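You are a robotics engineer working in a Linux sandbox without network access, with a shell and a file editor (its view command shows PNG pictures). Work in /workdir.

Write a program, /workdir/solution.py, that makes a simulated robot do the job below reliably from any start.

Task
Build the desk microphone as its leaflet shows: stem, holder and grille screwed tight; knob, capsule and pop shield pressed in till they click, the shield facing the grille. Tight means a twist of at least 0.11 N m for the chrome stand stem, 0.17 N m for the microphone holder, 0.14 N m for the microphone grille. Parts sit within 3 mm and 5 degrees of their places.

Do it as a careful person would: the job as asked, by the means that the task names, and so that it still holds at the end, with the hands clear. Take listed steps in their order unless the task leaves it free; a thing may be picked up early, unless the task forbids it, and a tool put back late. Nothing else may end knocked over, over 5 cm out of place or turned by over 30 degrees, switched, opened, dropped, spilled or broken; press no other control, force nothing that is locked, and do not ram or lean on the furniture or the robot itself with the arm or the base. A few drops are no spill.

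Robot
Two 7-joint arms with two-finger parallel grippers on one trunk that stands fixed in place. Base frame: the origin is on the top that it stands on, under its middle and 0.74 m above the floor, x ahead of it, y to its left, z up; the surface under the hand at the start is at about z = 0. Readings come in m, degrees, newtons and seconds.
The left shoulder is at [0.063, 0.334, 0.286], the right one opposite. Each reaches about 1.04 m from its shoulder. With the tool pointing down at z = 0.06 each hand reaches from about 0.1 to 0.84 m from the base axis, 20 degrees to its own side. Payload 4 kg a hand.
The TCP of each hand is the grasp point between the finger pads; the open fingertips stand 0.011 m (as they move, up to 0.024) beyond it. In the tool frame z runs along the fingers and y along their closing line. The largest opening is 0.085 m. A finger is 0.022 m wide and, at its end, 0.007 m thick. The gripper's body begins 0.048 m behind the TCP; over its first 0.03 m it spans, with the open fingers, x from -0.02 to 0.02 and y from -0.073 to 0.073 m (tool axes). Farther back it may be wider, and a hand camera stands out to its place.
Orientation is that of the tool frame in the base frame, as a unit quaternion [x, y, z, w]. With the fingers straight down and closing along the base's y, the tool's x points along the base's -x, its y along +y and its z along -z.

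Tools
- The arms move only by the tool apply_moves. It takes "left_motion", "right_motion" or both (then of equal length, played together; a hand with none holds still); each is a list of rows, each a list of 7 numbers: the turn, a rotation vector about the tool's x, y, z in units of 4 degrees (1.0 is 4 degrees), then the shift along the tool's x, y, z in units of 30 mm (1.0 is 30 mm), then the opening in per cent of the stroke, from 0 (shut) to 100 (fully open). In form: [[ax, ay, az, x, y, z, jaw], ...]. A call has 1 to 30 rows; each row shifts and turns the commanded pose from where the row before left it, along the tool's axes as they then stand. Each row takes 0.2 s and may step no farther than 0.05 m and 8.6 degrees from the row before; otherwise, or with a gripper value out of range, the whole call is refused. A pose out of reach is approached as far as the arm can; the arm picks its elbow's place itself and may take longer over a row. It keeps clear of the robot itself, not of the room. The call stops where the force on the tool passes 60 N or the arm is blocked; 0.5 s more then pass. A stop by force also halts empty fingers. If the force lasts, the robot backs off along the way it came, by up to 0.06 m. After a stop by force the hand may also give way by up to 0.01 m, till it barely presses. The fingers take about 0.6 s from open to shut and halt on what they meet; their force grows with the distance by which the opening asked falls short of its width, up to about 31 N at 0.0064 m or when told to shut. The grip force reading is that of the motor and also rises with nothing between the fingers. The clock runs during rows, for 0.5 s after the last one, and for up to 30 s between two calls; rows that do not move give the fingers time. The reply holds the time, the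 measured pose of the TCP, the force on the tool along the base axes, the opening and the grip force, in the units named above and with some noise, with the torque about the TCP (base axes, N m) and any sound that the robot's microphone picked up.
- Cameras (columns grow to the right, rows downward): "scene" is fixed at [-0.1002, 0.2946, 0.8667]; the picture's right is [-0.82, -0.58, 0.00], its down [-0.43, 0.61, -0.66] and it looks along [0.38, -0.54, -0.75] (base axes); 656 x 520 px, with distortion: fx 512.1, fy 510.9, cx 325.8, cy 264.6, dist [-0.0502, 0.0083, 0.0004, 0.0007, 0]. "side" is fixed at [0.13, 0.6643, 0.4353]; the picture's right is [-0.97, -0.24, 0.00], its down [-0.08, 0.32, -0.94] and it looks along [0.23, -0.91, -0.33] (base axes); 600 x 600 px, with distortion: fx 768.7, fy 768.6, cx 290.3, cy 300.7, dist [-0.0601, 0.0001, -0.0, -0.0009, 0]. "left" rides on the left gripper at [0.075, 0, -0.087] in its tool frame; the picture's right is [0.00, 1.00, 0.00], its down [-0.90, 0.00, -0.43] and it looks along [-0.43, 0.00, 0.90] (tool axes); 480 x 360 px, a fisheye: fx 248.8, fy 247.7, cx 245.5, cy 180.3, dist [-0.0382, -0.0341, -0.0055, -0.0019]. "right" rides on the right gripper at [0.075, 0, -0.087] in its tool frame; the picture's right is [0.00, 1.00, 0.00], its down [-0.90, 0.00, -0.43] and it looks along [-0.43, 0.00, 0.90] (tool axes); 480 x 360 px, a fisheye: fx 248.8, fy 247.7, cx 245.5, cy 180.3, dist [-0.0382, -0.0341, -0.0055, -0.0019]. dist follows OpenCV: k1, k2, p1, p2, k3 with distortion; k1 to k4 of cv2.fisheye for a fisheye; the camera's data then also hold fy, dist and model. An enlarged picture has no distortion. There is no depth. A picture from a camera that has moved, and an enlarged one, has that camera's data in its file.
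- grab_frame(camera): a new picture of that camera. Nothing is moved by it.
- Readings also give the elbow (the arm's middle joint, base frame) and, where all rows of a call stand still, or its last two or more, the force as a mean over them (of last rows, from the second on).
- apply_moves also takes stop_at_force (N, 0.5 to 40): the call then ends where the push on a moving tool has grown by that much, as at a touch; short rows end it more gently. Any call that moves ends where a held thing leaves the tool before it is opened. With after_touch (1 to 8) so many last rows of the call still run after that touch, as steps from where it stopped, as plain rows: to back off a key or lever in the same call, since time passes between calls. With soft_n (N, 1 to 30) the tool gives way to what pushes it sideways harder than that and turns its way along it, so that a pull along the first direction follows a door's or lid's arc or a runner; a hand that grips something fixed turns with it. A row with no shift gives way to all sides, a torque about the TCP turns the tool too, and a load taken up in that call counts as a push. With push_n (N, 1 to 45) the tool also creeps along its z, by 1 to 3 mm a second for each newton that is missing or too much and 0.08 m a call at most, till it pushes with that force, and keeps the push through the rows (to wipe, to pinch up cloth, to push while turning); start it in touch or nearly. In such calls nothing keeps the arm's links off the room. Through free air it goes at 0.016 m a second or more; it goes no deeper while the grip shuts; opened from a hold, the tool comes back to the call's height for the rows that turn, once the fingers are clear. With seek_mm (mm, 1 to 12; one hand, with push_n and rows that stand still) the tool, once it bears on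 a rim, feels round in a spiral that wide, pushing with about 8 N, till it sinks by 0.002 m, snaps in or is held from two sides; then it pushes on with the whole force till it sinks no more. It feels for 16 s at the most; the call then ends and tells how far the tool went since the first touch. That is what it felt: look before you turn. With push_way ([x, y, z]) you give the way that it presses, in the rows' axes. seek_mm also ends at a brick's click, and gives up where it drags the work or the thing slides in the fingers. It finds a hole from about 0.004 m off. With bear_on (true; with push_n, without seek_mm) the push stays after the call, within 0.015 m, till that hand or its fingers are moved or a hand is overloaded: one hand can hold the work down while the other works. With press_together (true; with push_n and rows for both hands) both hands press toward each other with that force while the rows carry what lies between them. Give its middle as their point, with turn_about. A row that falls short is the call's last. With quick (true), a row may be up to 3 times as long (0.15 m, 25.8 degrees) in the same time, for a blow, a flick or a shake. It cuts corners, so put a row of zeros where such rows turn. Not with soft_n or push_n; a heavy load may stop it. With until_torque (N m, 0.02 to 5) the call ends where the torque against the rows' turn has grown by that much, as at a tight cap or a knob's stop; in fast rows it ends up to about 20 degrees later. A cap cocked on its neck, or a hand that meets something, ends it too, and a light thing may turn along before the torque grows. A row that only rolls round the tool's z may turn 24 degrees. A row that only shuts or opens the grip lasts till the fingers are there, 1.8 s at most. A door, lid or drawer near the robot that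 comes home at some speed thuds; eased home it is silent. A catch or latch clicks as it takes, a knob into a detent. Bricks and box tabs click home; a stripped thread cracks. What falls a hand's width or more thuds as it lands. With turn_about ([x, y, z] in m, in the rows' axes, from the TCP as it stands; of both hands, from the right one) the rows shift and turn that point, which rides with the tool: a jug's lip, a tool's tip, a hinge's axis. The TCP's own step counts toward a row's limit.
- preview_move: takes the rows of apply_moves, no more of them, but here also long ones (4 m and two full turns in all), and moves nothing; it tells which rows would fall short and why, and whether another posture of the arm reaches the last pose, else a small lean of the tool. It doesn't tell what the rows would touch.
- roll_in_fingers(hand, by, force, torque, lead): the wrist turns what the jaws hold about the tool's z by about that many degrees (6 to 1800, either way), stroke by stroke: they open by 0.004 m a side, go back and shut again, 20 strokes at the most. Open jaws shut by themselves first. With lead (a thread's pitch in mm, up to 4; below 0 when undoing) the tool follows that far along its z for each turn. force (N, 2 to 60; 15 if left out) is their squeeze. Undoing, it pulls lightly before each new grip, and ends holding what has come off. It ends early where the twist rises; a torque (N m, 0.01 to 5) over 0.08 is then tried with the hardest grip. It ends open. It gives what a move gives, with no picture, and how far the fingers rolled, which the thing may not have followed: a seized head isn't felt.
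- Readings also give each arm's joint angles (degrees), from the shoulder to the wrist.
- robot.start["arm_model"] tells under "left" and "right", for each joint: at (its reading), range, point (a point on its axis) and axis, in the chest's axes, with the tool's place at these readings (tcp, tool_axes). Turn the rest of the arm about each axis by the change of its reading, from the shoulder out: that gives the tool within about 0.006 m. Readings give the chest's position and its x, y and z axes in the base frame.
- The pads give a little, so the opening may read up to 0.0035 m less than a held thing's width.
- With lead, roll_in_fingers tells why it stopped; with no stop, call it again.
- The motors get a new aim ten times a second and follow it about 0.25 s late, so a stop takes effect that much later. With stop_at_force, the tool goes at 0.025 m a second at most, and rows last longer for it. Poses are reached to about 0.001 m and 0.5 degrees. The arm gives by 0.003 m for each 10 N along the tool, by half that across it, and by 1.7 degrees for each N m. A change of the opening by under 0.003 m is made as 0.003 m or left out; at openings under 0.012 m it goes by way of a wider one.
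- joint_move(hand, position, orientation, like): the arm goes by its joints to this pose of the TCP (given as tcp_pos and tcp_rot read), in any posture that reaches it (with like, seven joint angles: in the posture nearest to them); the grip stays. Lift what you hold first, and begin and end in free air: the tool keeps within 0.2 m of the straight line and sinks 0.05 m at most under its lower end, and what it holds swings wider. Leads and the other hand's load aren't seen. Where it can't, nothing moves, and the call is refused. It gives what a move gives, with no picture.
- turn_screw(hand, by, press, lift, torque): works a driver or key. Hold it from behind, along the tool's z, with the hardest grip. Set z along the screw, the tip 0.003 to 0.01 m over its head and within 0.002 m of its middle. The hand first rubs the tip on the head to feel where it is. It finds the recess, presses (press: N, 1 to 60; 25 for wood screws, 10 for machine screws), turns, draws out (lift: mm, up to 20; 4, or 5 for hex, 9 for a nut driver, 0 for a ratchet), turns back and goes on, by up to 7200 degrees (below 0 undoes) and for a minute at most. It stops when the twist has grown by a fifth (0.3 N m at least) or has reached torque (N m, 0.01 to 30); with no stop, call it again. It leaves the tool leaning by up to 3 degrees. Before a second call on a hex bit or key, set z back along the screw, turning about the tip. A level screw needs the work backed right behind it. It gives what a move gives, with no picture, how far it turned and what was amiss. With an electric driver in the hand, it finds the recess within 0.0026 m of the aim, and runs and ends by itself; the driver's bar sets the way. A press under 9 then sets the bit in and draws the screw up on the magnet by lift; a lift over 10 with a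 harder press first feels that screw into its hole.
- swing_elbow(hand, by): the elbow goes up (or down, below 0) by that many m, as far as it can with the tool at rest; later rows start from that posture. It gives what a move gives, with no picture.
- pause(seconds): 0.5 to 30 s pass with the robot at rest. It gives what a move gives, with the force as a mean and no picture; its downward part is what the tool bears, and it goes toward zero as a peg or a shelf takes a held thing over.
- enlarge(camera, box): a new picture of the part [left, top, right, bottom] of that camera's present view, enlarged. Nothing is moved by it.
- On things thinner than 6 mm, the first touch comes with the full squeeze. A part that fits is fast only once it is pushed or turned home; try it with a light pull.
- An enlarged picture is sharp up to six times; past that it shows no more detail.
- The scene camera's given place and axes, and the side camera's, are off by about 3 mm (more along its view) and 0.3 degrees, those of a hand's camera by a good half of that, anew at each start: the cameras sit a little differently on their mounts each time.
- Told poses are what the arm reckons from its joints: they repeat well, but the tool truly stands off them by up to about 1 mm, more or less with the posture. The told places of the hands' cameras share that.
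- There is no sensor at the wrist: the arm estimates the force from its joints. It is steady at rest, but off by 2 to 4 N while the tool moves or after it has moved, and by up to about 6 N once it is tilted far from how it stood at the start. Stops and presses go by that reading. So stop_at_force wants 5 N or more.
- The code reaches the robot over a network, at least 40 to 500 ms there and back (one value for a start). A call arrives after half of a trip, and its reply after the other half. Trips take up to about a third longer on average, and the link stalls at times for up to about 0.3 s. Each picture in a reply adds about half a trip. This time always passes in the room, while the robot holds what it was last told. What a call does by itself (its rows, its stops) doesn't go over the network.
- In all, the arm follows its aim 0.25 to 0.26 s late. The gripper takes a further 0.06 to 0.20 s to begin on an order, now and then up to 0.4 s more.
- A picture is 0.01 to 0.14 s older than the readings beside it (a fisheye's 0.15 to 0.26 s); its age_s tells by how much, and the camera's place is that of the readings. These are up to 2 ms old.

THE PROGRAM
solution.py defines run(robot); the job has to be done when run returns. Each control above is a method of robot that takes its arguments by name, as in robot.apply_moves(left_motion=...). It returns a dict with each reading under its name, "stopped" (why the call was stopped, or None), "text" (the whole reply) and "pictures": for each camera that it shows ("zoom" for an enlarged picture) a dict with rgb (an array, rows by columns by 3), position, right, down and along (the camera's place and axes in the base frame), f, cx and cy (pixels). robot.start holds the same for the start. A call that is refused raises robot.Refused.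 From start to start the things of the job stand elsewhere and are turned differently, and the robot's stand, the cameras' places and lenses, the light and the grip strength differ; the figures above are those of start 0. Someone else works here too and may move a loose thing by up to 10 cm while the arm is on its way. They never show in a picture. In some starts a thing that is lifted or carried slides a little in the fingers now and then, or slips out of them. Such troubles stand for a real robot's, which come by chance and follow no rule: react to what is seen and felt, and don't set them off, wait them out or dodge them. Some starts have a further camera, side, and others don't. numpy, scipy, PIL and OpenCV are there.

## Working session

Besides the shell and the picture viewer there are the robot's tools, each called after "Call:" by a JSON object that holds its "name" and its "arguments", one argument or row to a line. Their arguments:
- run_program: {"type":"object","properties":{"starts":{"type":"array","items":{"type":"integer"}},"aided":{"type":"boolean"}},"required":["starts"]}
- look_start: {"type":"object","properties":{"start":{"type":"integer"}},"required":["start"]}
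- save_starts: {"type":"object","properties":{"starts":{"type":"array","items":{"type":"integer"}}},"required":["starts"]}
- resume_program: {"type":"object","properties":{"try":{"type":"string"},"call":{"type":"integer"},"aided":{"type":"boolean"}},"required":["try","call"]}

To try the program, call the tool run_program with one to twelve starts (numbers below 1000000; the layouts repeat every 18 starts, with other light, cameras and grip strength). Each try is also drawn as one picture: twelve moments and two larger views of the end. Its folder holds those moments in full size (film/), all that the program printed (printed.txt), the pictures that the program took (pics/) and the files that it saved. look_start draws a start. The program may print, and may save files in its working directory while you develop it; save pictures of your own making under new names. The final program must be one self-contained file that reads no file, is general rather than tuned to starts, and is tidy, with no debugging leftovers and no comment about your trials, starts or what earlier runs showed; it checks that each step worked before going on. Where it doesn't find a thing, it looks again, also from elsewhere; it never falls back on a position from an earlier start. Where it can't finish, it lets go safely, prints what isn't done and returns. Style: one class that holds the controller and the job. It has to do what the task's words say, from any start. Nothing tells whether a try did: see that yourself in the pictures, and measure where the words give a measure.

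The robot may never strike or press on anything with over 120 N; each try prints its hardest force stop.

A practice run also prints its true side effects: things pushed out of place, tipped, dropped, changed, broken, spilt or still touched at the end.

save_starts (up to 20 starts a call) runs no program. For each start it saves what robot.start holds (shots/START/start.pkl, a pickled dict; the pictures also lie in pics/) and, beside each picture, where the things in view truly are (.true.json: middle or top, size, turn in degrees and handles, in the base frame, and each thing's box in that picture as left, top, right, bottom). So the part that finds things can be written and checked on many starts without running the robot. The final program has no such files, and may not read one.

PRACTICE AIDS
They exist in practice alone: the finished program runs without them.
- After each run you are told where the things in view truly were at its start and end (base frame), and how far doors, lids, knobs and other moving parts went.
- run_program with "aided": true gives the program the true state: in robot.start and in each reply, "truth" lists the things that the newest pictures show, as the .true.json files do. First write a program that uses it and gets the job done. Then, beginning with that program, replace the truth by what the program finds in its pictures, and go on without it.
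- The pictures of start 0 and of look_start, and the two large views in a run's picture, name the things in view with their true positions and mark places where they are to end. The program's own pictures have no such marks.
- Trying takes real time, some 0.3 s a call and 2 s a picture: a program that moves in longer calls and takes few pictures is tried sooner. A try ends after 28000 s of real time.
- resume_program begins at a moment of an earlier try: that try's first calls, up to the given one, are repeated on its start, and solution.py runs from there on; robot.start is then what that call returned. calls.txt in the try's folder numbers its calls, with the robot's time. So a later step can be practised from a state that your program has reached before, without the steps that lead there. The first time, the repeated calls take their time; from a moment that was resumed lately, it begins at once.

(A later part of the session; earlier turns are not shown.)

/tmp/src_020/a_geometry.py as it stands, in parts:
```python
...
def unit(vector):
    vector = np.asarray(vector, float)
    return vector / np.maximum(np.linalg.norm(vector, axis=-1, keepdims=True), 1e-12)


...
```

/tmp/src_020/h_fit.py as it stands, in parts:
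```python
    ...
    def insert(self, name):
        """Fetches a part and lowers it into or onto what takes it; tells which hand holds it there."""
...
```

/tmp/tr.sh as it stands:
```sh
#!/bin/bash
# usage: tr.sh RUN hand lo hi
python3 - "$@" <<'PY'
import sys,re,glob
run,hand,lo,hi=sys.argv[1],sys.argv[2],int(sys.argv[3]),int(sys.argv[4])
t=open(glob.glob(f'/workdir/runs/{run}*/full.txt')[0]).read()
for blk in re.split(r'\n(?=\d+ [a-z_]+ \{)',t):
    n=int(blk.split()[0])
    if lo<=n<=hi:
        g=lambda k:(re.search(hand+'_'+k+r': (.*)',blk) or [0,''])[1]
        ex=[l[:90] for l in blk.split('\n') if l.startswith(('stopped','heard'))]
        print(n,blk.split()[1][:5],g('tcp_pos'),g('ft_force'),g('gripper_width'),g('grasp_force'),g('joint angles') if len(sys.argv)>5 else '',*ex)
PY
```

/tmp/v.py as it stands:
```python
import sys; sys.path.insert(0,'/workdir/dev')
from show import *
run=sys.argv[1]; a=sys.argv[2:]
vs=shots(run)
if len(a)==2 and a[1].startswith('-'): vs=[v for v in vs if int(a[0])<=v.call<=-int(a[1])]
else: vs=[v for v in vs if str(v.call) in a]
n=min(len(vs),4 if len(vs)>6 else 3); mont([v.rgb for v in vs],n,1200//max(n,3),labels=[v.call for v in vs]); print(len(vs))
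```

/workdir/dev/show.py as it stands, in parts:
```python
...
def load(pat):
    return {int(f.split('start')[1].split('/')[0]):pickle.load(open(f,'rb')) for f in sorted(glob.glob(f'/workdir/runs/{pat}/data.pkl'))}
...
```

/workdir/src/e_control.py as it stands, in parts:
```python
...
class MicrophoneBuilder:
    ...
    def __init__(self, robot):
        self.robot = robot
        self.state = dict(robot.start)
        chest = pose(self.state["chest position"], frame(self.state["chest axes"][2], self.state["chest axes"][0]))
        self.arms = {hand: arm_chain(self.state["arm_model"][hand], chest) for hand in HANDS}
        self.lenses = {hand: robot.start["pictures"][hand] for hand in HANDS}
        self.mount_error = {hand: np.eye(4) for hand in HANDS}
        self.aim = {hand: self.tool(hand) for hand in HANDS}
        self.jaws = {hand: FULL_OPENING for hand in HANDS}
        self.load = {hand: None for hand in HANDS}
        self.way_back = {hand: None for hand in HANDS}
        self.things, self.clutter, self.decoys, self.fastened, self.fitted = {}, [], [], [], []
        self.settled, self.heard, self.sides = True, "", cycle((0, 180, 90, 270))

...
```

Call:
{"name": "run_program", "arguments": {
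  "starts": [4,5,6,7,8,9,10,11]
}}

```text
start 4: the program ran to its end; ended at 1579 s after 783 calls; force stops 0; side effects: none; picture: runs/021_start4/film.png
truly, at the start (base frame, m): teal microphone body middle [0.13, 0.123, 0.047], turned 155.0 degrees; orange channel ring middle [0.373, 0.199, 0.018], turned -88.0 degrees; chrome stand stem middle [0.428, -0.035, 0.01], turned 147.0 degrees; microphone holder middle [0.266, 0.227, 0.035], turned 45.0 degrees; gold capsule middle [0.416, -0.16, 0.012], turned -87.0 degrees; microphone grille middle [0.193, -0.17, 0.033], turned 126.0 degrees; orange gain knob middle [0.11, -0.152, 0.009], turned 76.0 degrees; pop shield middle [0.327, -0.232, 0.129], turned -90.0 degrees; microphone leaflet middle [0.552, 0.029, 0.133], turned -93.0 degrees; microphone base middle [0.285, 0.0, 0.028], turned -90.0 degrees; microphone board middle [0.27, 0.0, 0.013], turned -90.0 degrees
truly, at the end (base frame, m): teal microphone body middle [0.284, 0.0, 0.15], turned -140.0 degrees; orange channel ring middle [0.285, 0.0, 0.139], turned -119.0 degrees; chrome stand stem middle [0.285, 0.0, 0.064], turned 35.0 degrees; microphone holder middle [0.285, 0.0, 0.11], turned 115.0 degrees; gold capsule middle [0.284, 0.0, 0.202], turned -31.0 degrees; microphone grille middle [0.284, 0.0, 0.214], turned 152.0 degrees; orange gain knob middle [0.244, -0.052, 0.043], turned -106.0 degrees; pop shield middle [0.223, 0.001, 0.135], turned -91.0 degrees
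Trouble with the knob: the pads did not close on the knob.
built

start 5: the program ran to its end; ended at 1544 s after 791 calls; force stops 0; side effects: none; picture: runs/021_start5/film.png
truly, at the start (base frame, m): teal microphone body middle [0.087, 0.159, 0.021], turned 92.0 degrees; orange channel ring middle [0.315, 0.167, 0.018], turned 68.0 degrees; chrome stand stem middle [0.253, 0.279, 0.013], turned 21.0 degrees; microphone holder middle [0.124, -0.073, 0.023], turned -84.0 degrees; gold capsule middle [0.378, -0.306, 0.026], turned 96.0 degrees; microphone grille middle [0.175, -0.298, 0.033], turned -151.0 degrees; orange gain knob middle [0.282, -0.231, 0.021], turned 155.0 degrees; pop shield middle [0.327, -0.282, 0.129], turned -90.0 degrees; microphone leaflet middle [0.532, -0.044, 0.133], turned -94.0 degrees; microphone base middle [0.285, -0.05, 0.028], turned -90.0 degrees; microphone board middle [0.27, -0.05, 0.013], turned -90.0 degrees
truly, at the end (base frame, m): teal microphone body middle [0.286, -0.05, 0.15], turned 51.0 degrees; orange channel ring middle [0.285, -0.05, 0.139], turned 52.0 degrees; chrome stand stem middle [0.285, -0.05, 0.064], turned 148.0 degrees; microphone holder middle [0.285, -0.05, 0.11], turned -103.0 degrees; gold capsule middle [0.286, -0.05, 0.202], turned -125.0 degrees; microphone grille middle [0.286, -0.05, 0.214], turned 148.0 degrees; orange gain knob middle [0.245, -0.102, 0.043], turned -6.0 degrees; pop shield middle [0.223, -0.05, 0.135], turned -90.0 degrees
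truly, parts that move: door lever turns from 0 (shut) to 40 (open) degrees: -0 at the start, -0 to -0 on the way, -0 at the end
built

start 6: the program ran to its end; ended at 3642 s after 2083 calls; force stops 0; side effects: none; picture: runs/021_start6/film.png
truly, at the start (base frame, m): teal microphone body middle [0.127, 0.0, 0.021], turned -94.0 degrees; orange channel ring middle [0.129, -0.132, 0.006], turned -17.0 degrees; chrome stand stem middle [0.21, 0.145, 0.021], turned 31.0 degrees; microphone holder middle [0.25, 0.242, 0.035], turned -126.0 degrees; gold capsule middle [0.314, -0.211, 0.026], turned -19.0 degrees; microphone grille middle [0.309, -0.325, 0.033], turned 166.0 degrees; orange gain knob middle [0.258, -0.262, 0.021], turned 45.0 degrees; pop shield middle [0.377, -0.282, 0.129], turned -90.0 degrees; microphone leaflet middle [0.594, -0.062, 0.133], turned -89.0 degrees; microphone base middle [0.335, -0.05, 0.028], turned -90.0 degrees; microphone board middle [0.32, -0.05, 0.013], turned -90.0 degrees
truly, at the end (base frame, m): teal microphone body middle [0.336, -0.05, 0.15], turned -28.0 degrees; orange channel ring middle [0.335, -0.05, 0.139], turned 101.0 degrees; chrome stand stem middle [0.335, -0.05, 0.064], turned -164.0 degrees; microphone holder middle [0.335, -0.05, 0.11], turned -127.0 degrees; gold capsule middle [0.336, -0.05, 0.202], turned 148.0 degrees; microphone grille middle [0.336, -0.05, 0.214], turned -78.0 degrees; orange gain knob middle [0.295, -0.102, 0.043], turned 89.0 degrees; pop shield middle [0.273, -0.05, 0.135], turned -90.0 degrees
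Trouble with the grille: the grille does not come to stand where it can be taken.
Trouble with the grille: the grille does not come to stand where it can be taken.
Trouble with the grille: the grille does not come to stand where it can be taken.
Trouble with the grille: the pads did not close on the grille.
built

start 7: the program ran to its end; ended at 1569 s after 714 calls; force stops 0; side effects: none; picture: runs/021_start7/film.png
truly, at the start (base frame, m): teal microphone body middle [0.153, 0.168, 0.047], turned 130.0 degrees; orange channel ring middle [0.209, -0.042, 0.018], turned -101.0 degrees; chrome stand stem middle [0.217, 0.242, 0.021], turned -90.0 degrees; microphone holder middle [0.243, 0.353, 0.025], turned -4.0 degrees; gold capsule middle [0.168, -0.227, 0.014], turned -157.0 degrees; microphone grille middle [0.226, -0.2, 0.033], turned -169.0 degrees; orange gain knob middle [0.306, -0.296, 0.021], turned -39.0 degrees; pop shield middle [0.377, -0.232, 0.129], turned -90.0 degrees; microphone leaflet middle [0.592, -0.012, 0.133], turned -86.0 degrees; microphone base middle [0.335, 0.0, 0.028], turned -90.0 degrees; microphone board middle [0.32, 0.0, 0.013], turned -90.0 degrees; blue shorts middle [0.476, 0.478, 0.034], its own corners (two of the hem, then the upper outer ends) [[0.485, 0.527, 0.001], [0.366, 0.52, 0.001], [0.354, 0.413, 0.004], [0.503, 0.387, 0.003]], the middle of its top edge [0.398, 0.458, 0.001], 18% lying open
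truly, at the end (base frame, m): teal microphone body middle [0.335, 0.0, 0.15], turned -12.0 degrees; orange channel ring middle [0.335, 0.0, 0.139], turned -88.0 degrees; chrome stand stem middle [0.335, 0.0, 0.064], turned 98.0 degrees; microphone holder middle [0.335, 0.0, 0.11], turned -175.0 degrees; gold capsule middle [0.335, 0.0, 0.202], turned 61.0 degrees; microphone grille middle [0.335, 0.0, 0.214], turned 67.0 degrees; orange gain knob middle [0.295, -0.052, 0.043], turned -26.0 degrees; pop shield middle [0.273, 0.0, 0.135], turned -90.0 degrees
built

start 8: the program ran to its end; ended at 1331 s after 711 calls; force stops 0; side effects: none; picture: runs/021_start8/film.png
truly, at the start (base frame, m): teal microphone body middle [0.213, 0.257, 0.059], turned 24.0 degrees; orange channel ring middle [0.202, 0.155, 0.017], turned 84.0 degrees; chrome stand stem middle [0.277, 0.267, 0.022], turned -69.0 degrees; microphone holder middle [0.184, -0.005, 0.023], turned -75.0 degrees; gold capsule middle [0.433, -0.256, 0.026], turned -152.0 degrees; microphone grille middle [0.215, -0.212, 0.032], turned -122.0 degrees; orange gain knob middle [0.286, -0.316, 0.009], turned 148.0 degrees; pop shield middle [0.377, -0.232, 0.129], turned -90.0 degrees; microphone leaflet middle [0.584, -0.029, 0.133], turned -91.0 degrees; microphone base middle [0.335, 0.0, 0.028], turned -90.0 degrees; microphone board middle [0.32, 0.0, 0.013], turned -90.0 degrees; blue shorts middle [0.476, 0.478, 0.034], its own corners (two of the hem, then the upper outer ends) [[0.485, 0.527, 0.001], [0.366, 0.52, 0.001], [0.354, 0.413, 0.004], [0.503, 0.387, 0.003]], the middle of its top edge [0.398, 0.458, 0.001], 18% lying open
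truly, at the end (base frame, m): teal microphone body middle [0.335, 0.001, 0.15], turned 41.0 degrees; orange channel ring middle [0.335, 0.001, 0.139], turned 97.0 degrees; chrome stand stem middle [0.335, 0.001, 0.064], turned -147.0 degrees; microphone holder middle [0.335, 0.001, 0.11], turned -139.0 degrees; gold capsule middle [0.335, 0.001, 0.202], turned -176.0 degrees; microphone grille middle [0.335, 0.001, 0.214], turned -77.0 degrees; orange gain knob middle [0.295, -0.051, 0.043], turned -138.0 degrees; pop shield middle [0.273, 0.001, 0.135], turned -90.0 degrees
truly, parts that move: brown box inner wall turns from 90 (shut) to 0 (open) degrees: -0 at the start, -0 to -0 on the way, -0 at the end
built

start 9: the program ran to its end; ended at 1404 s after 773 calls; force stops 0; side effects: mic ring is still touched; picture: runs/021_start9/film.png
truly, at the start (base frame, m): teal microphone body middle [0.138, -0.221, 0.021], turned 90.0 degrees; orange channel ring middle [0.356, 0.087, 0.018], turned 72.0 degrees; chrome stand stem middle [0.189, 0.026, 0.016], turned 151.0 degrees; microphone holder middle [0.209, 0.099, 0.035], turned 12.0 degrees; gold capsule middle [0.159, -0.334, 0.014], turned -46.0 degrees; microphone grille middle [0.379, -0.51, 0.021], turned 156.0 degrees; orange gain knob middle [0.216, -0.369, 0.021], turned 129.0 degrees; pop shield middle [0.377, -0.382, 0.129], turned -90.0 degrees; microphone leaflet middle [0.572, -0.16, 0.133], turned -91.0 degrees; microphone base middle [0.335, -0.15, 0.028], turned -90.0 degrees; microphone board middle [0.32, -0.15, 0.013], turned -90.0 degrees
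truly, at the end (base frame, m): teal microphone body middle [0.336, -0.15, 0.15], turned -168.0 degrees; orange channel ring middle [0.336, -0.149, 0.234], turned 90.0 degrees; chrome stand stem middle [0.335, -0.15, 0.064], turned -69.0 degrees; microphone holder middle [0.335, -0.15, 0.11], turned 8.0 degrees; gold capsule middle [0.159, -0.334, 0.014], turned -46.0 degrees; microphone grille middle [0.379, -0.51, 0.021], turned 156.0 degrees; orange gain knob middle [0.295, -0.202, 0.043], turned 68.0 degrees; pop shield middle [0.381, -0.379, 0.129], turned -89.0 degrees; microphone base middle [0.335, -0.15, 0.028], turned -90.0 degrees; microphone board middle [0.32, -0.15, 0.013], turned -90.0 degrees; microphone leaflet middle [0.572, -0.16, 0.133], turned -91.0 degrees
Trouble with the ring: the ring sits askew in the fingers.
Trouble with the ring: the ring sits askew in the fingers.
Trouble with the ring: the ring sits askew in the fingers.
Trouble with the ring: the ring sits askew in the fingers.
Trouble with the ring: the ring sits askew in the fingers.
KeyError: 'too many troubles'

start 10: the program ran to its end; ended at 1464 s after 684 calls; force stops 0; side effects: none; picture: runs/021_start10/film.png
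truly, at the start (base frame, m): teal microphone body middle [0.256, -0.014, 0.059], turned -11.0 degrees; orange channel ring middle [0.076, -0.217, 0.006], turned -175.0 degrees; chrome stand stem middle [0.421, -0.264, 0.01], turned 171.0 degrees; microphone holder middle [0.126, 0.076, 0.023], turned -115.0 degrees; gold capsule middle [0.178, -0.428, 0.026], turned 53.0 degrees; microphone grille middle [0.171, -0.329, 0.033], turned 58.0 degrees; orange gain knob middle [0.266, -0.48, 0.009], turned 97.0 degrees; pop shield middle [0.327, -0.382, 0.129], turned -90.0 degrees; microphone leaflet middle [0.53, -0.168, 0.133], turned -91.0 degrees; microphone base middle [0.285, -0.15, 0.028], turned -90.0 degrees; microphone board middle [0.27, -0.15, 0.013], turned -90.0 degrees
truly, at the end (base frame, m): teal microphone body middle [0.256, -0.014, 0.059], turned -11.0 degrees; orange channel ring middle [0.076, -0.217, 0.006], turned -175.0 degrees; chrome stand stem middle [0.421, -0.264, 0.01], turned 171.0 degrees; microphone holder middle [0.126, 0.076, 0.023], turned -115.0 degrees; gold capsule middle [0.178, -0.428, 0.026], turned 53.0 degrees; microphone grille middle [0.171, -0.329, 0.033], turned 58.0 degrees; orange gain knob middle [0.334, -0.786, 0.009], turned 129.0 degrees; pop shield middle [0.327, -0.382, 0.129], turned -90.0 degrees
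Trouble with the knob: a part slipped out of the fingers.
Trouble with the knob: the knob is not to be seen.
Trouble with the knob: the knob is not to be seen.
Trouble with the knob: the knob is not to be seen.
Trouble with the knob: the knob is not to be seen.
KeyError: 'too many troubles'

start 11: the program ran to its end; ended at 2020 s after 1134 calls; force stops 0; side effects: none; picture: runs/021_start11/film.png
truly, at the start (base frame, m): teal microphone body middle [0.183, -0.023, 0.047], turned -134.0 degrees; orange channel ring middle [0.124, 0.069, 0.006], turned 84.0 degrees; chrome stand stem middle [0.337, 0.124, 0.022], turned 81.0 degrees; microphone holder middle [0.236, 0.221, 0.035], turned 71.0 degrees; gold capsule middle [0.317, -0.241, 0.026], turned -90.0 degrees; microphone grille middle [0.227, -0.262, 0.033], turned -167.0 degrees; orange gain knob middle [0.461, -0.244, 0.009], turned 94.0 degrees; pop shield middle [0.377, -0.282, 0.129], turned -90.0 degrees; microphone base middle [0.335, -0.05, 0.028], turned -90.0 degrees; microphone board middle [0.32, -0.05, 0.013], turned -90.0 degrees; microphone leaflet middle [0.6, -0.071, 0.133], turned -90.0 degrees
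truly, at the end (base frame, m): teal microphone body middle [0.336, -0.05, 0.15], turned 51.0 degrees; orange channel ring middle [0.336, -0.05, 0.139], turned 75.0 degrees; chrome stand stem middle [0.335, -0.05, 0.064], turned -100.0 degrees; microphone holder middle [0.335, -0.05, 0.11], turned 68.0 degrees; gold capsule middle [0.336, -0.05, 0.202], turned -4.0 degrees; microphone grille middle [0.336, -0.05, 0.214], turned -48.0 degrees; orange gain knob middle [0.295, -0.102, 0.043], turned 48.0 degrees; pop shield middle [0.438, -0.171, 0.015], turned -22.0 degrees; microphone base middle [0.335, -0.05, 0.028], turned -90.0 degrees
Trouble with the shield: a part slipped out of the fingers.
Trouble with the shield: the shield is not to be seen.
Trouble with the shield: the shield is not to be seen.
Trouble with the shield: the shield is not to be seen.
Trouble with the shield: the shield is not to be seen.
KeyError: 'too many troubles'
```

```bash
cd /workdir; sed -n '1,12p' runs/021_start4/log.txt | cut -c1-170; echo; sed -n '1,12p' runs/021_start10/log.txt | cut -c1-200; /tmp/tr.sh 021_start10 right 66 82; echo; grep -A12 'ck grille$' runs/021_start11/log.txt | cut -c1-200; echo; grep -A22 'ck body$' runs/021_start9/log.txt | cut -c1-200
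```

```text
[52 127s] ck survey
[61 139s] examine knob True seen 0.77 [ 108.51 -151.39    8.76] tilt 0.0 
[63 144s] take knob left None slant 0 w 22/34
   FAILED: the pads did not close on the knob
[71 153s] ck trouble71
[73 156s] look_round None
[94 206s] found {'shield': [326, -232, 126], 'ring': [373, 201, 12], 'body': [128, 122, 49], 'knob': [40, -135, 11], 'capsule': [415, -160, 13], 'holder': [264, 226, 35],
[108 244s] on seat knob seen 0.03
[119 259s] examine knob True seen 0.77 [  39.43 -135.36    8.12] tilt 0.0 
[126 282s] take knob left None slant 0 w 22/34
[143 300s] load knob seen 0.80 foot [-1.27 -0.08 26.  ] axis [-0.11 -0.  ] moved 1.16 mm 0.0 deg w 21.7
[147 311s] load knob seen 0.82 foot [-1.17 -0.07 25.79] axis [-0.04 -0.  ] moved 0.24 mm 0.1 deg w 21.7

[52 132s] ck survey
[65 160s] examine knob True seen 0.85 [ 266.06 -480.75    8.47] tilt 180.0 
[67 173s] take knob right 90 slant 45 w 22/34
[84 196s] load knob seen 0.63 foot [-0.26  0.02 17.45] axis [40.29  0.  ] moved 0.42 mm 0.2 deg w 21.6
[95 218s] load knob seen 0.68 foot [-0.42 -0.   17.64] axis [40.47  0.03] moved 0.25 mm 0.3 deg w 21.6
[112 250s] examine knob True seen 0.66 [ 247.15 -531.48   10.51] tilt 90.1 
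[116 263s] take knob right 0 slant 45 w 22/34
[127 278s] load knob seen 0.61 foot [-4.23  0.07 28.03] axis [40.47 -0.  ] moved 0.26 mm 0.1 deg w 21.6
   FAILED: a part slipped out of the fingers
[130 285s] ck trouble130
[134 290s] look_round None
[155 335s] found {'shield': [327, -383, 128], 'ring': [77, -219, 4], 'body': [256, -14, 58], 'capsule': [179, -430, 24], 'holder': [126, 75, 22], 'grille': [172, -330, 31], 'stem': [422, -265, 10]}
66 apply [0.2667, -0.4816, 0.1169] [-0.4, 2.4, -1.6] 0.0344 0.0 
67 joint [0.2695, -0.4928, 0.0981] [-0.8, 2.2, -0.8] 0.0344 0.0 
68 pause [0.2695, -0.4928, 0.0983] [-0.7, 1.9, -0.6] 0.0344 0.0 
69 enlar     
70 apply [0.2694, -0.4929, 0.0982] [-0.3, 1.9, -0.6] 0.0344 0.1 
71 apply [0.269, -0.4926, 0.0285] [0.1, 2.6, -1.2] 0.0344 0.1 
72 pause [0.269, -0.4925, 0.0287] [-0.1, 2.5, -1.4] 0.0344 0.2 
73 apply [0.27, -0.4926, 0.0289] [0.3, 2.3, -0.8] 0.0344 0.0 
74 pause [0.2695, -0.4927, 0.0289] [0.3, 2.4, -1.1] 0.0344 0.1 
75 apply [0.2695, -0.4927, 0.0275] [0.4, 2.6, -1.0] 0.0344 0.1 
76 pause [0.2695, -0.4928, 0.0277] [0.4, 2.7, -0.9] 0.0344 0.0 
77 apply [0.2697, -0.4926, 0.0288] [0.3, 2.3, -1.3] 0.0344 0.1 
78 pause [0.2696, -0.4926, 0.0287] [0.5, 2.4, -1.3] 0.0344 0.0 
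79 enlar     
80 apply [0.2697, -0.4926, 0.0287] [0.3, 2.5, -1.1] 0.0216 30.2 
81 pause [0.2697, -0.4926, 0.0287] [0.6, 2.4, -1.2] 0.0216 30.5 
82 apply [0.2698, -0.4923, 0.0992] [-0.2, 2.7, -1.6] 0.0216 30.1 

[529 1101s] ck grille
[538 1112s] examine shield True seen 0.59 [ 382.85 -277.37  128.39] tilt 4.2 
[542 1117s] take shield right None slant 4 w 6/18
   FAILED: a part slipped out of the fingers
[557 1132s] ck trouble557
[558 1134s] look_round None
[578 1174s] found {}
[591 1195s] on seat shield seen 0.17
[591 1195s] look_round shield
[618 1228s] found {'shield': [378, -286, 129]}
[627 1241s] examine shield False seen 0.08 [ 378.16 -285.71  128.89] tilt 3.0 ['shield']
[627 1241s] look_round shield
   FAILED: the shield is not to be seen

[377 774s] ck body
[386 787s] examine ring True seen 0.78 [355.92  85.94  18.39] tilt 0.0 
[388 795s] take ring left None slant 0 w 56/68
[405 812s] load ring seen 0.80 foot [-0.48 -0.02 21.56] axis [-0.3  -0.07] moved 1.09 mm 0.2 deg w 54.8
[410 820s] load ring seen 0.78 foot [-0.57 -0.04 21.7 ] axis [-0.2  -0.05] moved 0.17 mm 0.1 deg w 54.8
[411 820s] seat ring [-0.27 -1.73  0.4 ] seen 0.66
   FAILED: the ring sits askew in the fingers
[411 820s] ck trouble411
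[417 828s] load ring seen 0.80 foot [-0.56 -0.04 21.72] axis [-0.24 -0.03] moved 0.03 mm 0.0 deg w 54.0
[424 836s] look_round None
[445 884s] found {'shield': [379, -380, 129], 'ring': [151, -150, 6], 'capsule': [159, -333, 12], 'grille': [376, -509, 21]}
[458 920s] on seat ring seen 0.06
[468 935s] examine ring True seen 0.82 [ 151.37 -149.67    6.  ] tilt 0.0 
[475 961s] take ring left None slant 0 w 56/68
[492 978s] load ring seen 0.79 foot [ 0.05 -0.03 22.33] axis [-0.18 -0.02] moved 0.36 mm 0.1 deg w 54.8
[496 986s] load ring seen 0.79 foot [ 0.01 -0.04 22.43] axis [-0.15 -0.02] moved 0.10 mm 0.0 deg w 54.8
[497 986s] seat ring [-0.47 -1.69  0.15] seen 0.67
   FAILED: the ring sits askew in the fingers
[497 986s] ck trouble497
[503 993s] load ring seen 0.81 foot [ 0.07 -0.05 22.36] axis [-0.23  0.01] moved 0.09 mm 0.1 deg w 54.4
[515 1007s] look_round None
[543 1040s] found {'shield': [382, -381, 129], 'ring': [151, -149, 7], 'capsule': [159, -333, 13], 'grille': [378, -519, 21]}
[556 1064s] on seat ring seen 0.06
```

```bash
cd /workdir && grep -A50 'ck capsule$' runs/021_start6/log.txt | cut -c1-150
```

```text
[514 1059s] ck capsule
[531 1091s] examine grille True seen 0.59 [ 309.79 -325.98   33.17] tilt 88.8 
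[538 1113s] take grille right 0 slant 44 w 41/53
[549 1126s] load grille seen 0.76 foot [-16.6    0.03  28.83] axis [40.46  0.01] moved 1.66 mm 0.2 deg w 41.5
[560 1147s] load grille seen 0.64 foot [-16.53   0.02  29.27] axis [40.28  0.01] moved 0.44 mm 0.2 deg w 41.5
[569 1159s] apply_moves {'stop_at_force': 5}  STOP: stopped in row 3 (right hand): the force on the tool changed by as much as was asked []
[582 1182s] examine grille True seen 0.66 [ 268.99 -410.95   26.45] tilt 0.0 
[584 1193s] take grille right 0 slant 15 w 41/53
[595 1206s] load grille seen 0.72 foot [ 6.71  0.   35.31] axis [-13.79   0.01] moved 0.80 mm 1.1 deg w 41.3
[598 1210s] load grille seen 0.76 foot [ 6.64  0.05 35.16] axis [-13.4    0.02] moved 0.17 mm 0.4 deg w 41.3
[602 1216s] apply_moves {'stop_at_force': 5}  STOP: stopped in row 3 (right hand): the force on the tool changed by as much as was asked []
[614 1233s] examine grille True seen 0.60 [ 269.9  -410.25   26.46] tilt 0.0 
[617 1246s] take grille right 0 slant 15 w 41/53
[628 1259s] load grille seen 0.63 foot [ 6.81  0.02 35.46] axis [-13.4    0.02] moved 0.68 mm 1.3 deg w 40.5
[633 1266s] load grille seen 0.74 foot [ 6.9   0.05 35.09] axis [-13.07   0.06] moved 0.39 mm 0.3 deg w 40.5
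[642 1277s] apply_moves {'stop_at_force': 5}  STOP: stopped in row 3 (right hand): the force on the tool changed by as much as was asked []
[654 1294s] examine grille True seen 0.57 [ 269.71 -409.37   26.26] tilt 0.0 
[657 1306s] take grille right 0 slant 15 w 41/53
[674 1327s] load grille seen 0.65 foot [ 5.53  0.02 35.44] axis [-13.26   0.08] moved 1.79 mm 1.5 deg w 41.3
[679 1333s] load grille seen 0.72 foot [ 5.49 -0.01 35.29] axis [-12.97   0.13] moved 0.16 mm 0.3 deg w 41.3
[683 1340s] apply_moves {'stop_at_force': 5}  STOP: stopped in row 3 (right hand): the force on the tool changed by as much as was asked []
[695 1356s] examine grille True seen 0.58 [ 269.9  -409.93   26.42] tilt 0.0 
[698 1369s] take grille right 0 slant 15 w 41/53
[713 1387s] load grille seen 0.63 foot [ 6.55  0.03 36.09] axis [-13.77   0.02] moved 0.10 mm 1.0 deg w 41.5
[718 1394s] load grille seen 0.74 foot [ 6.7   0.04 35.33] axis [-13.25   0.05] moved 0.77 mm 0.5 deg w 41.5
[722 1400s] apply_moves {'stop_at_force': 5}  STOP: stopped in row 3 (right hand): the force on the tool changed by as much as was asked []
[734 1417s] examine grille True seen 0.58 [ 269.54 -409.91   26.19] tilt 0.0 
[737 1429s] take grille right 0 slant 15 w 41/53
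[754 1450s] load grille seen 0.61 foot [ 6.28  0.11 37.4 ] axis [-14.89  -0.02] moved 1.46 mm 0.1 deg w 42.0
[759 1456s] load grille seen 0.70 foot [ 6.33  0.1  37.46] axis [-15.05  -0.02] moved 0.08 mm 0.2 deg w 42.0
[775 1479s] examine grille True seen 0.59 [ 271.26 -410.59   26.62] tilt 0.0 
[778 1491s] take grille right 0 slant 15 w 41/53
[795 1512s] load grille seen 0.63 foot [ 6.74  0.03 35.75] axis [-13.43   0.06] moved 0.84 mm 1.4 deg w 42.0
[800 1518s] load grille seen 0.71 foot [ 6.79  0.02 35.52] axis [-13.2    0.12] moved 0.23 mm 0.2 deg w 42.0
[804 1525s] apply_moves {'stop_at_force': 5}  STOP: stopped in row 3 (right hand): the force on the tool changed by as much as was asked []
[816 1541s] examine grille True seen 0.63 [ 269.45 -410.17   26.22] tilt 0.0 
[819 1554s] take grille right 0 slant 15 w 41/53
[830 1568s] load grille seen 0.67 foot [ 6.82  0.05 35.27] axis [-13.56  -0.  ] moved 1.11 mm 1.1 deg w 41.3
[835 1574s] load grille seen 0.76 foot [ 6.83  0.08 35.08] axis [-13.23  -0.  ] moved 0.19 mm 0.3 deg w 41.3
   FAILED: the grille does not come to stand where it can be taken
[842 1585s] ck trouble842
[842 1585s] look_round None
[863 1630s] found {'shield': [378, -282, 130], 'grille': [270, -410, 26]}
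[876 1654s] on seat grille seen 0.24
[887 1676s] examine grille True seen 0.65 [ 269.6  -410.14   25.81] tilt 0.0 
[889 1686s] take grille right 0 slant 15 w 41/53
[906 1707s] load grille seen 0.69 foot [ 7.04  0.01 35.02] axis [-13.73  -0.01] moved 1.49 mm 1.0 deg w 42.0
[909 1710s] load grille seen 0.74 foot [ 7.06  0.03 34.61] axis [-13.17   0.  ] moved 0.41 mm 0.6 deg w 42.0
[918 1722s] apply_moves {'stop_at_force': 5}  STOP: stopped in row 2 (right hand): the force on the tool changed by as much as was asked []
[930 1738s] examine grille True seen 0.59 [ 269.52 -410.33   26.45] tilt 0.0 
[933 1751s] take grille right 0 slant 15 w 41/53
```

```bash
cd /workdir && /tmp/tr.sh 021_start10 right 123 134 j; echo; /tmp/tr.sh 021_start11 right 550 558 j; grep -c . runs/021_start*/log.txt; grep -hE ' load ' runs/02[01]_*/log.txt | awk '{for(i=1;i<=NF;i++) if($i=="moved" && ($(i+1)>2.2 || $(i+3)>2.5)) print}' | cut -c1-150
```

```text
123 apply [0.2605, -0.5246, 0.0272] [0.0, 3.0, -1.1] 0.0216 29.7 [-13.3, 51.2, 1.4, 113.6, 31.6, 56.9, 12.6]
124 pause [0.2605, -0.5246, 0.0272] [0.1, 3.0, -1.2] 0.0216 29.9 [-13.3, 51.2, 1.4, 113.6, 31.6, 56.9, 12.6]
125 apply [0.2604, -0.5239, 0.0978] [-0.6, 2.3, 0.5] 0.0216 30.2 [-13.9, 41.3, 0.4, 113.8, 29.6, 65.5, 17.4]
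126 pause [0.2603, -0.5239, 0.0973] [-1.1, 2.5, 0.4] 0.0216 29.8 [-13.9, 41.5, 0.5, 113.7, 29.6, 65.5, 17.4]
127 enlar     
128 apply [0.2603, -0.5247, 0.1572] [0.2, 1.8, -2.6] 0.0216 29.5 [-14.3, 33.7, 0.0, 112.0, 28.1, 73.8, 22.1]
129 joint [0.312, -0.6518, 0.1205] [-0.7, 0.2, -0.9] 0.0216 29.6 [-26.7, 33.4, -0.2, 114.0, 47.5, 51.0, 14.0]
131 pause [0.3231, -0.6775, 0.1153] [1.9, 2.9, -0.8] 0.0 22.4 [-28.8, 33.3, 1.1, 114.2, 51.0, 45.1, 13.4]
132 enlar     
133 apply [0.3231, -0.6775, 0.1153] [2.0, 2.9, -0.7] 0.0 22.2 [-28.8, 33.3, 1.1, 114.2, 51.0, 45.1, 13.4]
134 apply [0.3123, -0.6564, 0.1809] [-0.6, 2.0, -1.4] 0.0 22.6 [-28.8, 23.8, -1.5, 114.1, 45.1, 53.2, 20.8]

550 apply [0.3887, -0.2712, 0.2474] [0.3, 1.4, 0.8] 0.0177 0.0 [10.1, 10.2, -2.3, 107.1, 2.9, 66.4, 79.7]
551 pause [0.3887, -0.2712, 0.2474] [0.4, 1.4, 0.7] 0.0177 0.1 [10.1, 10.2, -2.3, 107.1, 2.9, 66.4, 79.7]
552 apply [0.3896, -0.2705, 0.2474] [0.3, 0.7, 0.7] 0.0177 0.1 [10.2, 10.3, -2.3, 106.9, 3.0, 66.4, 79.6]
553 pause [0.3896, -0.2705, 0.2475] [0.4, 0.7, 0.7] 0.0177 0.1 [10.2, 10.3, -2.3, 106.9, 3.0, 66.4, 79.6]
554 enlar     
555 apply [0.3896, -0.2705, 0.2474] [0.5, 0.7, 0.8] 0.0061 35.2 [10.2, 10.3, -2.3, 107.0, 3.0, 66.4, 79.6]
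556 pause [0.3896, -0.2705, 0.2474] [0.4, 0.7, 0.8] 0.0061 34.7 [10.2, 10.3, -2.3, 107.0, 3.0, 66.4, 79.6]
558 pause [0.3933, -0.2708, 0.3169] [0.6, 0.8, -0.7] 0.0 30.3 [9.9, 7.3, -2.4, 97.0, 2.6, 79.3, 80.5]
runs/021_start10/log.txt:51
runs/021_start11/log.txt:145
runs/021_start4/log.txt:126
runs/021_start5/log.txt:125
runs/021_start6/log.txt:289
runs/021_start7/log.txt:121
runs/021_start8/log.txt:122
runs/021_start9/log.txt:128
[147 266s] load stem seen 0.53 foot [ -4.63 -31.62  12.84] axis [ 0.04 57.3 ] moved 0.52 mm 6.9 deg w 64.0
[347 728s] load body seen 0.73 foot [-1.15 -0.05 85.91] axis [-0.08  0.05] moved 3.78 mm 0.3 deg w 41.6
[93 169s] load knob seen 0.75 foot [ 0.34 -0.1  24.39] axis [ 0.2  -0.01] moved 2.82 mm 0.0 deg w 21.7
[351 739s] load body seen 0.75 foot [ 0.15 -0.21 88.79] axis [0.2  0.07] moved 6.28 mm 0.0 deg w 41.4
[436 847s] load grille seen 0.72 foot [-18.19   0.28  32.88] axis [40.02  0.01] moved 2.94 mm 0.7 deg w 41.5
[671 1320s] load grille seen 0.68 foot [ 1.27 -0.29 44.73] axis [1.11 0.21] moved 7.79 mm 1.1 deg w 42.0
[286 626s] load holder seen 0.86 foot [-14.01  -0.33  26.64] axis [37.47 -0.1 ] moved 1.12 mm 4.0 deg w 50.0
[586 1237s] load grille seen 0.73 foot [ 0.07 -0.22 35.12] axis [ 0.92 -0.02] moved 2.31 mm 0.9 deg w 41.6
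[311 679s] load body seen 0.55 foot [-37.93  -0.37  38.53] axis [51.5   0.24] moved 1.17 mm 3.7 deg w 41.6
[600 1137s] load ring seen 0.80 foot [-0.68 -0.06 16.44] axis [0.18 0.19] moved 5.98 mm 0.1 deg w 54.0
```

View /workdir/runs/021_start10/film.png

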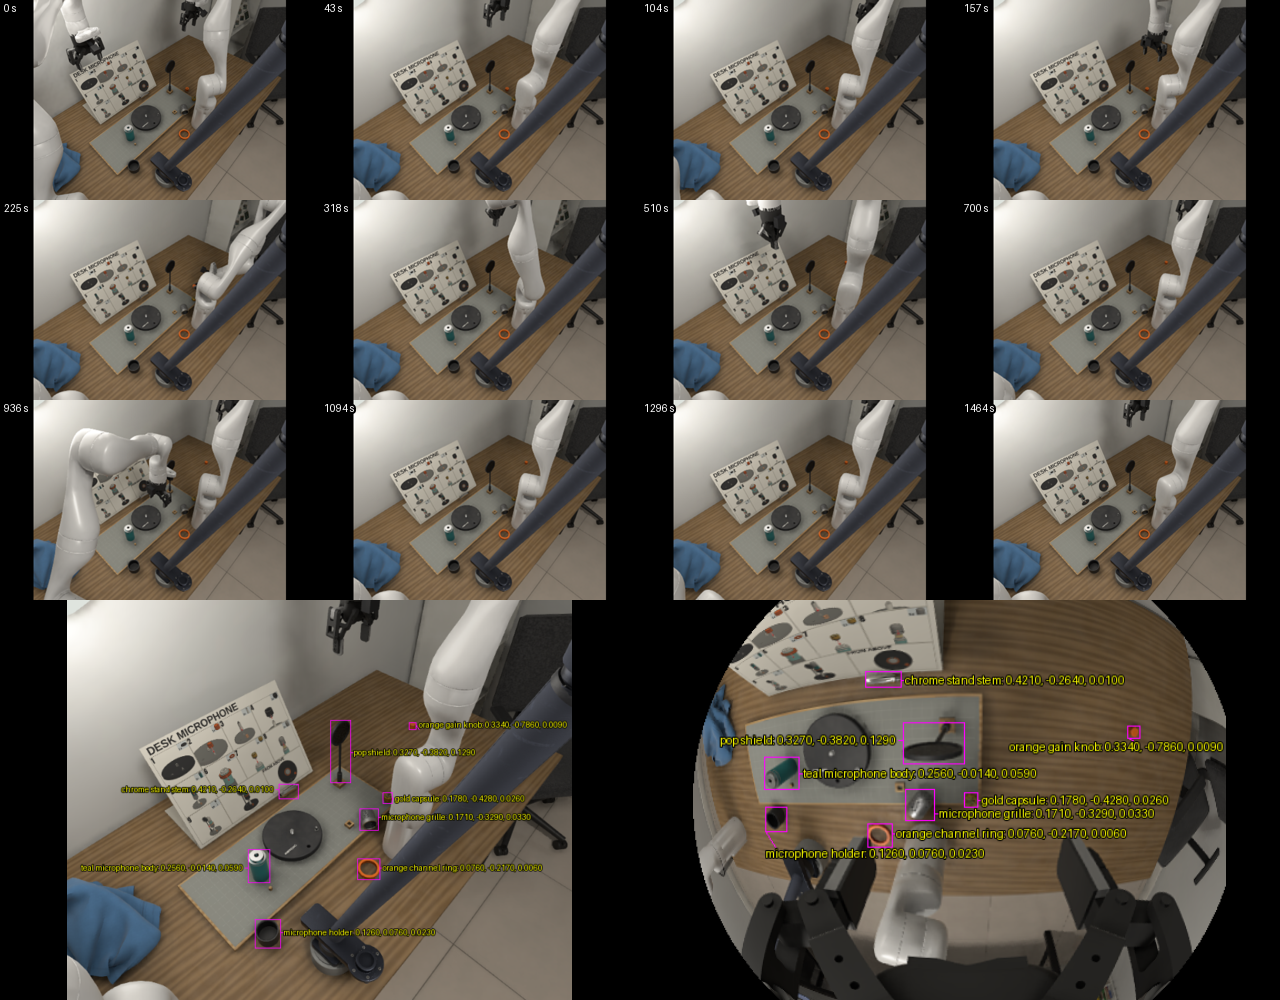

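```bash
cd /workdir && cat > /tmp/a5.py <<'EOF'
import sys; sys.path.insert(0,'/workdir/dev')
from show import *
import json,glob
ims=[]
for s in (8,10,11,3,13,16):
    d=pickle.load(open(f'/workdir/shots/{s}/start.pkl','rb'))
    xs,ys=np.meshgrid(np.arange(0.9,-0.4,-0.005),np.arange(1.0,-1.3,-0.005),indexing='ij'); G=np.stack([xs,ys,0*xs],-1)
    out=np.zeros(xs.shape+(3,),np.uint8)
    for cam in ('scene','right'):
        p=d['pictures'][cam]; R=np.array([p['right'],p['down'],p['along']]).T; L=(G-np.array(p['position']))@R
        if cam=='scene': u=np.array([p['cx'],p['cy']])+p['f']*L[...,:2]/np.maximum(L[...,2:],1e-3)
        else:
            th=np.arctan2(np.hypot(L[...,0],L[...,1]),L[...,2]); b=th*(1+sum(k*th**(2*n+2) for n,k in enumerate(p['dist'][:4]))); u=np.array([p['cx'],p['cy']])+p['f']*b[...,None]*unit(L[...,:2]); u[th>1.05]=-9
        im=cv2.remap(p['rgb'],u.astype(np.float32),None,cv2.INTER_LINEAR)
        m=out.sum(2)==0; out[m]=im[m]
    for y in np.arange(-1.2,1,0.2): c=int((1.0-y)/0.005); out[-8:,c]=255; cv2.putText(out,'%.1f'%y,(c-10,250),0,0.3,(255,255,0),1)
    for x in np.arange(-0.2,0.9,0.2): r=int((0.9-x)/0.005); out[r,:8]=255; cv2.putText(out,'%.1f'%x,(8,r),0,0.3,(255,255,0),1)
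    ims.append(out)
cv2.imwrite('/tmp/b.png',np.vstack([np.hstack(ims[i:i+2]) for i in (0,2,4)])[...,::-1])
EOF
python3 /tmp/a5.py; python3 /tmp/v.py 021_start11 558 -578
```

```text
12
```

View /tmp/b.png

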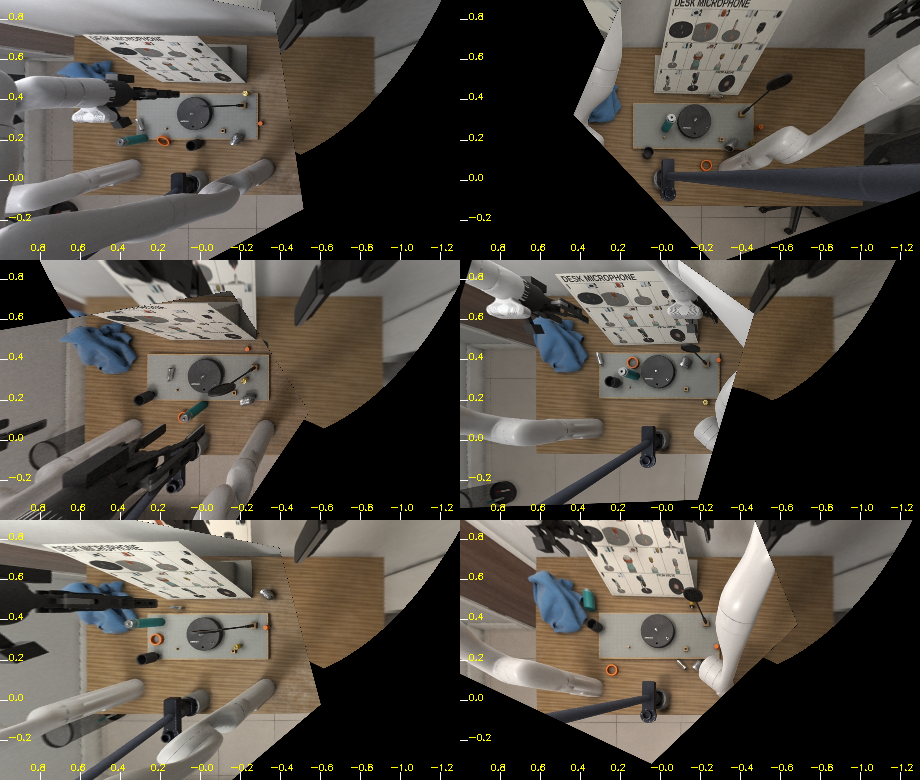

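View /tmp/a.png

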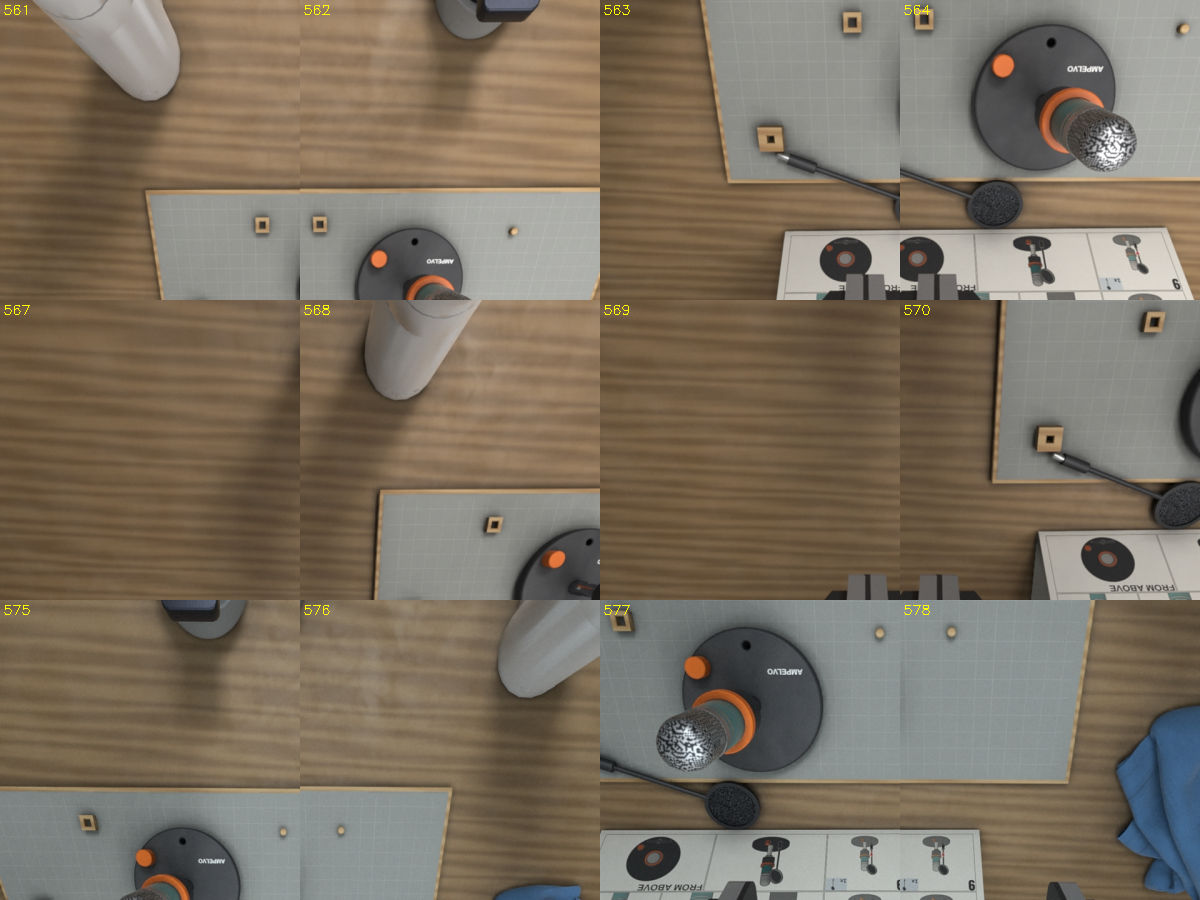

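```bash
cd /workdir && grep -B3 -A4 '^\[600 ' runs/021_start9/log.txt | cut -c1-150; grep -h -B1 'heard: snap' runs/02[01]_*/log.txt | grep snap | awk '{print $5}' | sort | uniq -c; for f in runs/02[01]_*/log.txt; do awk '/ck (knob|capsule|shield)over/{n=$4} /heard: snap/{print n,$5}' $f; done | sort | uniq -c;  grep -h entered runs/02[01]_*/log.txt | grep -c False; grep -c seek_mm runs/02[01]_*/log.txt | tr '\n' ' '; grep -h 'roll_in' runs/02[01]_*/log.txt | grep 'torque asked' | awk '{print $13,$14}' | sort | awk '{a[$1]=a[$1]" "$2} END{for(k in a) print k,a[k]}'; python3 /tmp/v.py 021_start11 620 -627
```

```text
[594 1129s] seat ring [-0.21 -1.8   0.27] seen 0.66
   FAILED: the ring sits askew in the fingers
[594 1129s] ck trouble594
[600 1137s] load ring seen 0.80 foot [-0.68 -0.06 16.44] axis [0.18 0.19] moved 5.98 mm 0.1 deg w 54.0
[609 1148s] look_round None
[637 1179s] found {'shield': [379, -385, 130], 'ring': [152, -149, 6], 'capsule': [160, -333, 13], 'grille': [373, -517, 21]}
[650 1204s] on seat ring seen 0.09
[662 1230s] examine ring True seen 0.78 [ 150.33 -151.19    6.03] tilt 0.0 
      1 10,
      2 12}
     10 18}
     19 24}
      1 capsuleover 18}
      9 capsuleover 24}
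      1 knobover 10,
      2 knobover 12}
      9 knobover 18}
      1 knobover 24}
      9 shieldover 24}
0
runs/020_start0/log.txt:1 runs/020_start1/log.txt:1 runs/020_start2/log.txt:1 runs/020_start3/log.txt:2 runs/020_start4/log.txt:0 runs/020_start5/log.txt:0 runs/021_start10/log.txt:0 runs/021_start11/log.txt:1 runs/021_start4/log.txt:1 runs/021_start5/log.txt:1 runs/021_start6/log.txt:2 runs/021_start7/log.txt:3 runs/021_start8/log.txt:0 runs/021_start9/log.txt:2 0.203}  425.0 442.0 476.0 486.0 493.0 494.0 512.0 512.0 570.0 656.0
0.1595}  311.0 322.0 322.0 322.0 322.0 330.0 332.0 332.0 332.0 340.0 350.0 351.0
0.2465}  322.0 322.0 322.0 322.0 340.0 350.0 350.0 350.0 351.0 352.0 356.0 357.0
4
```

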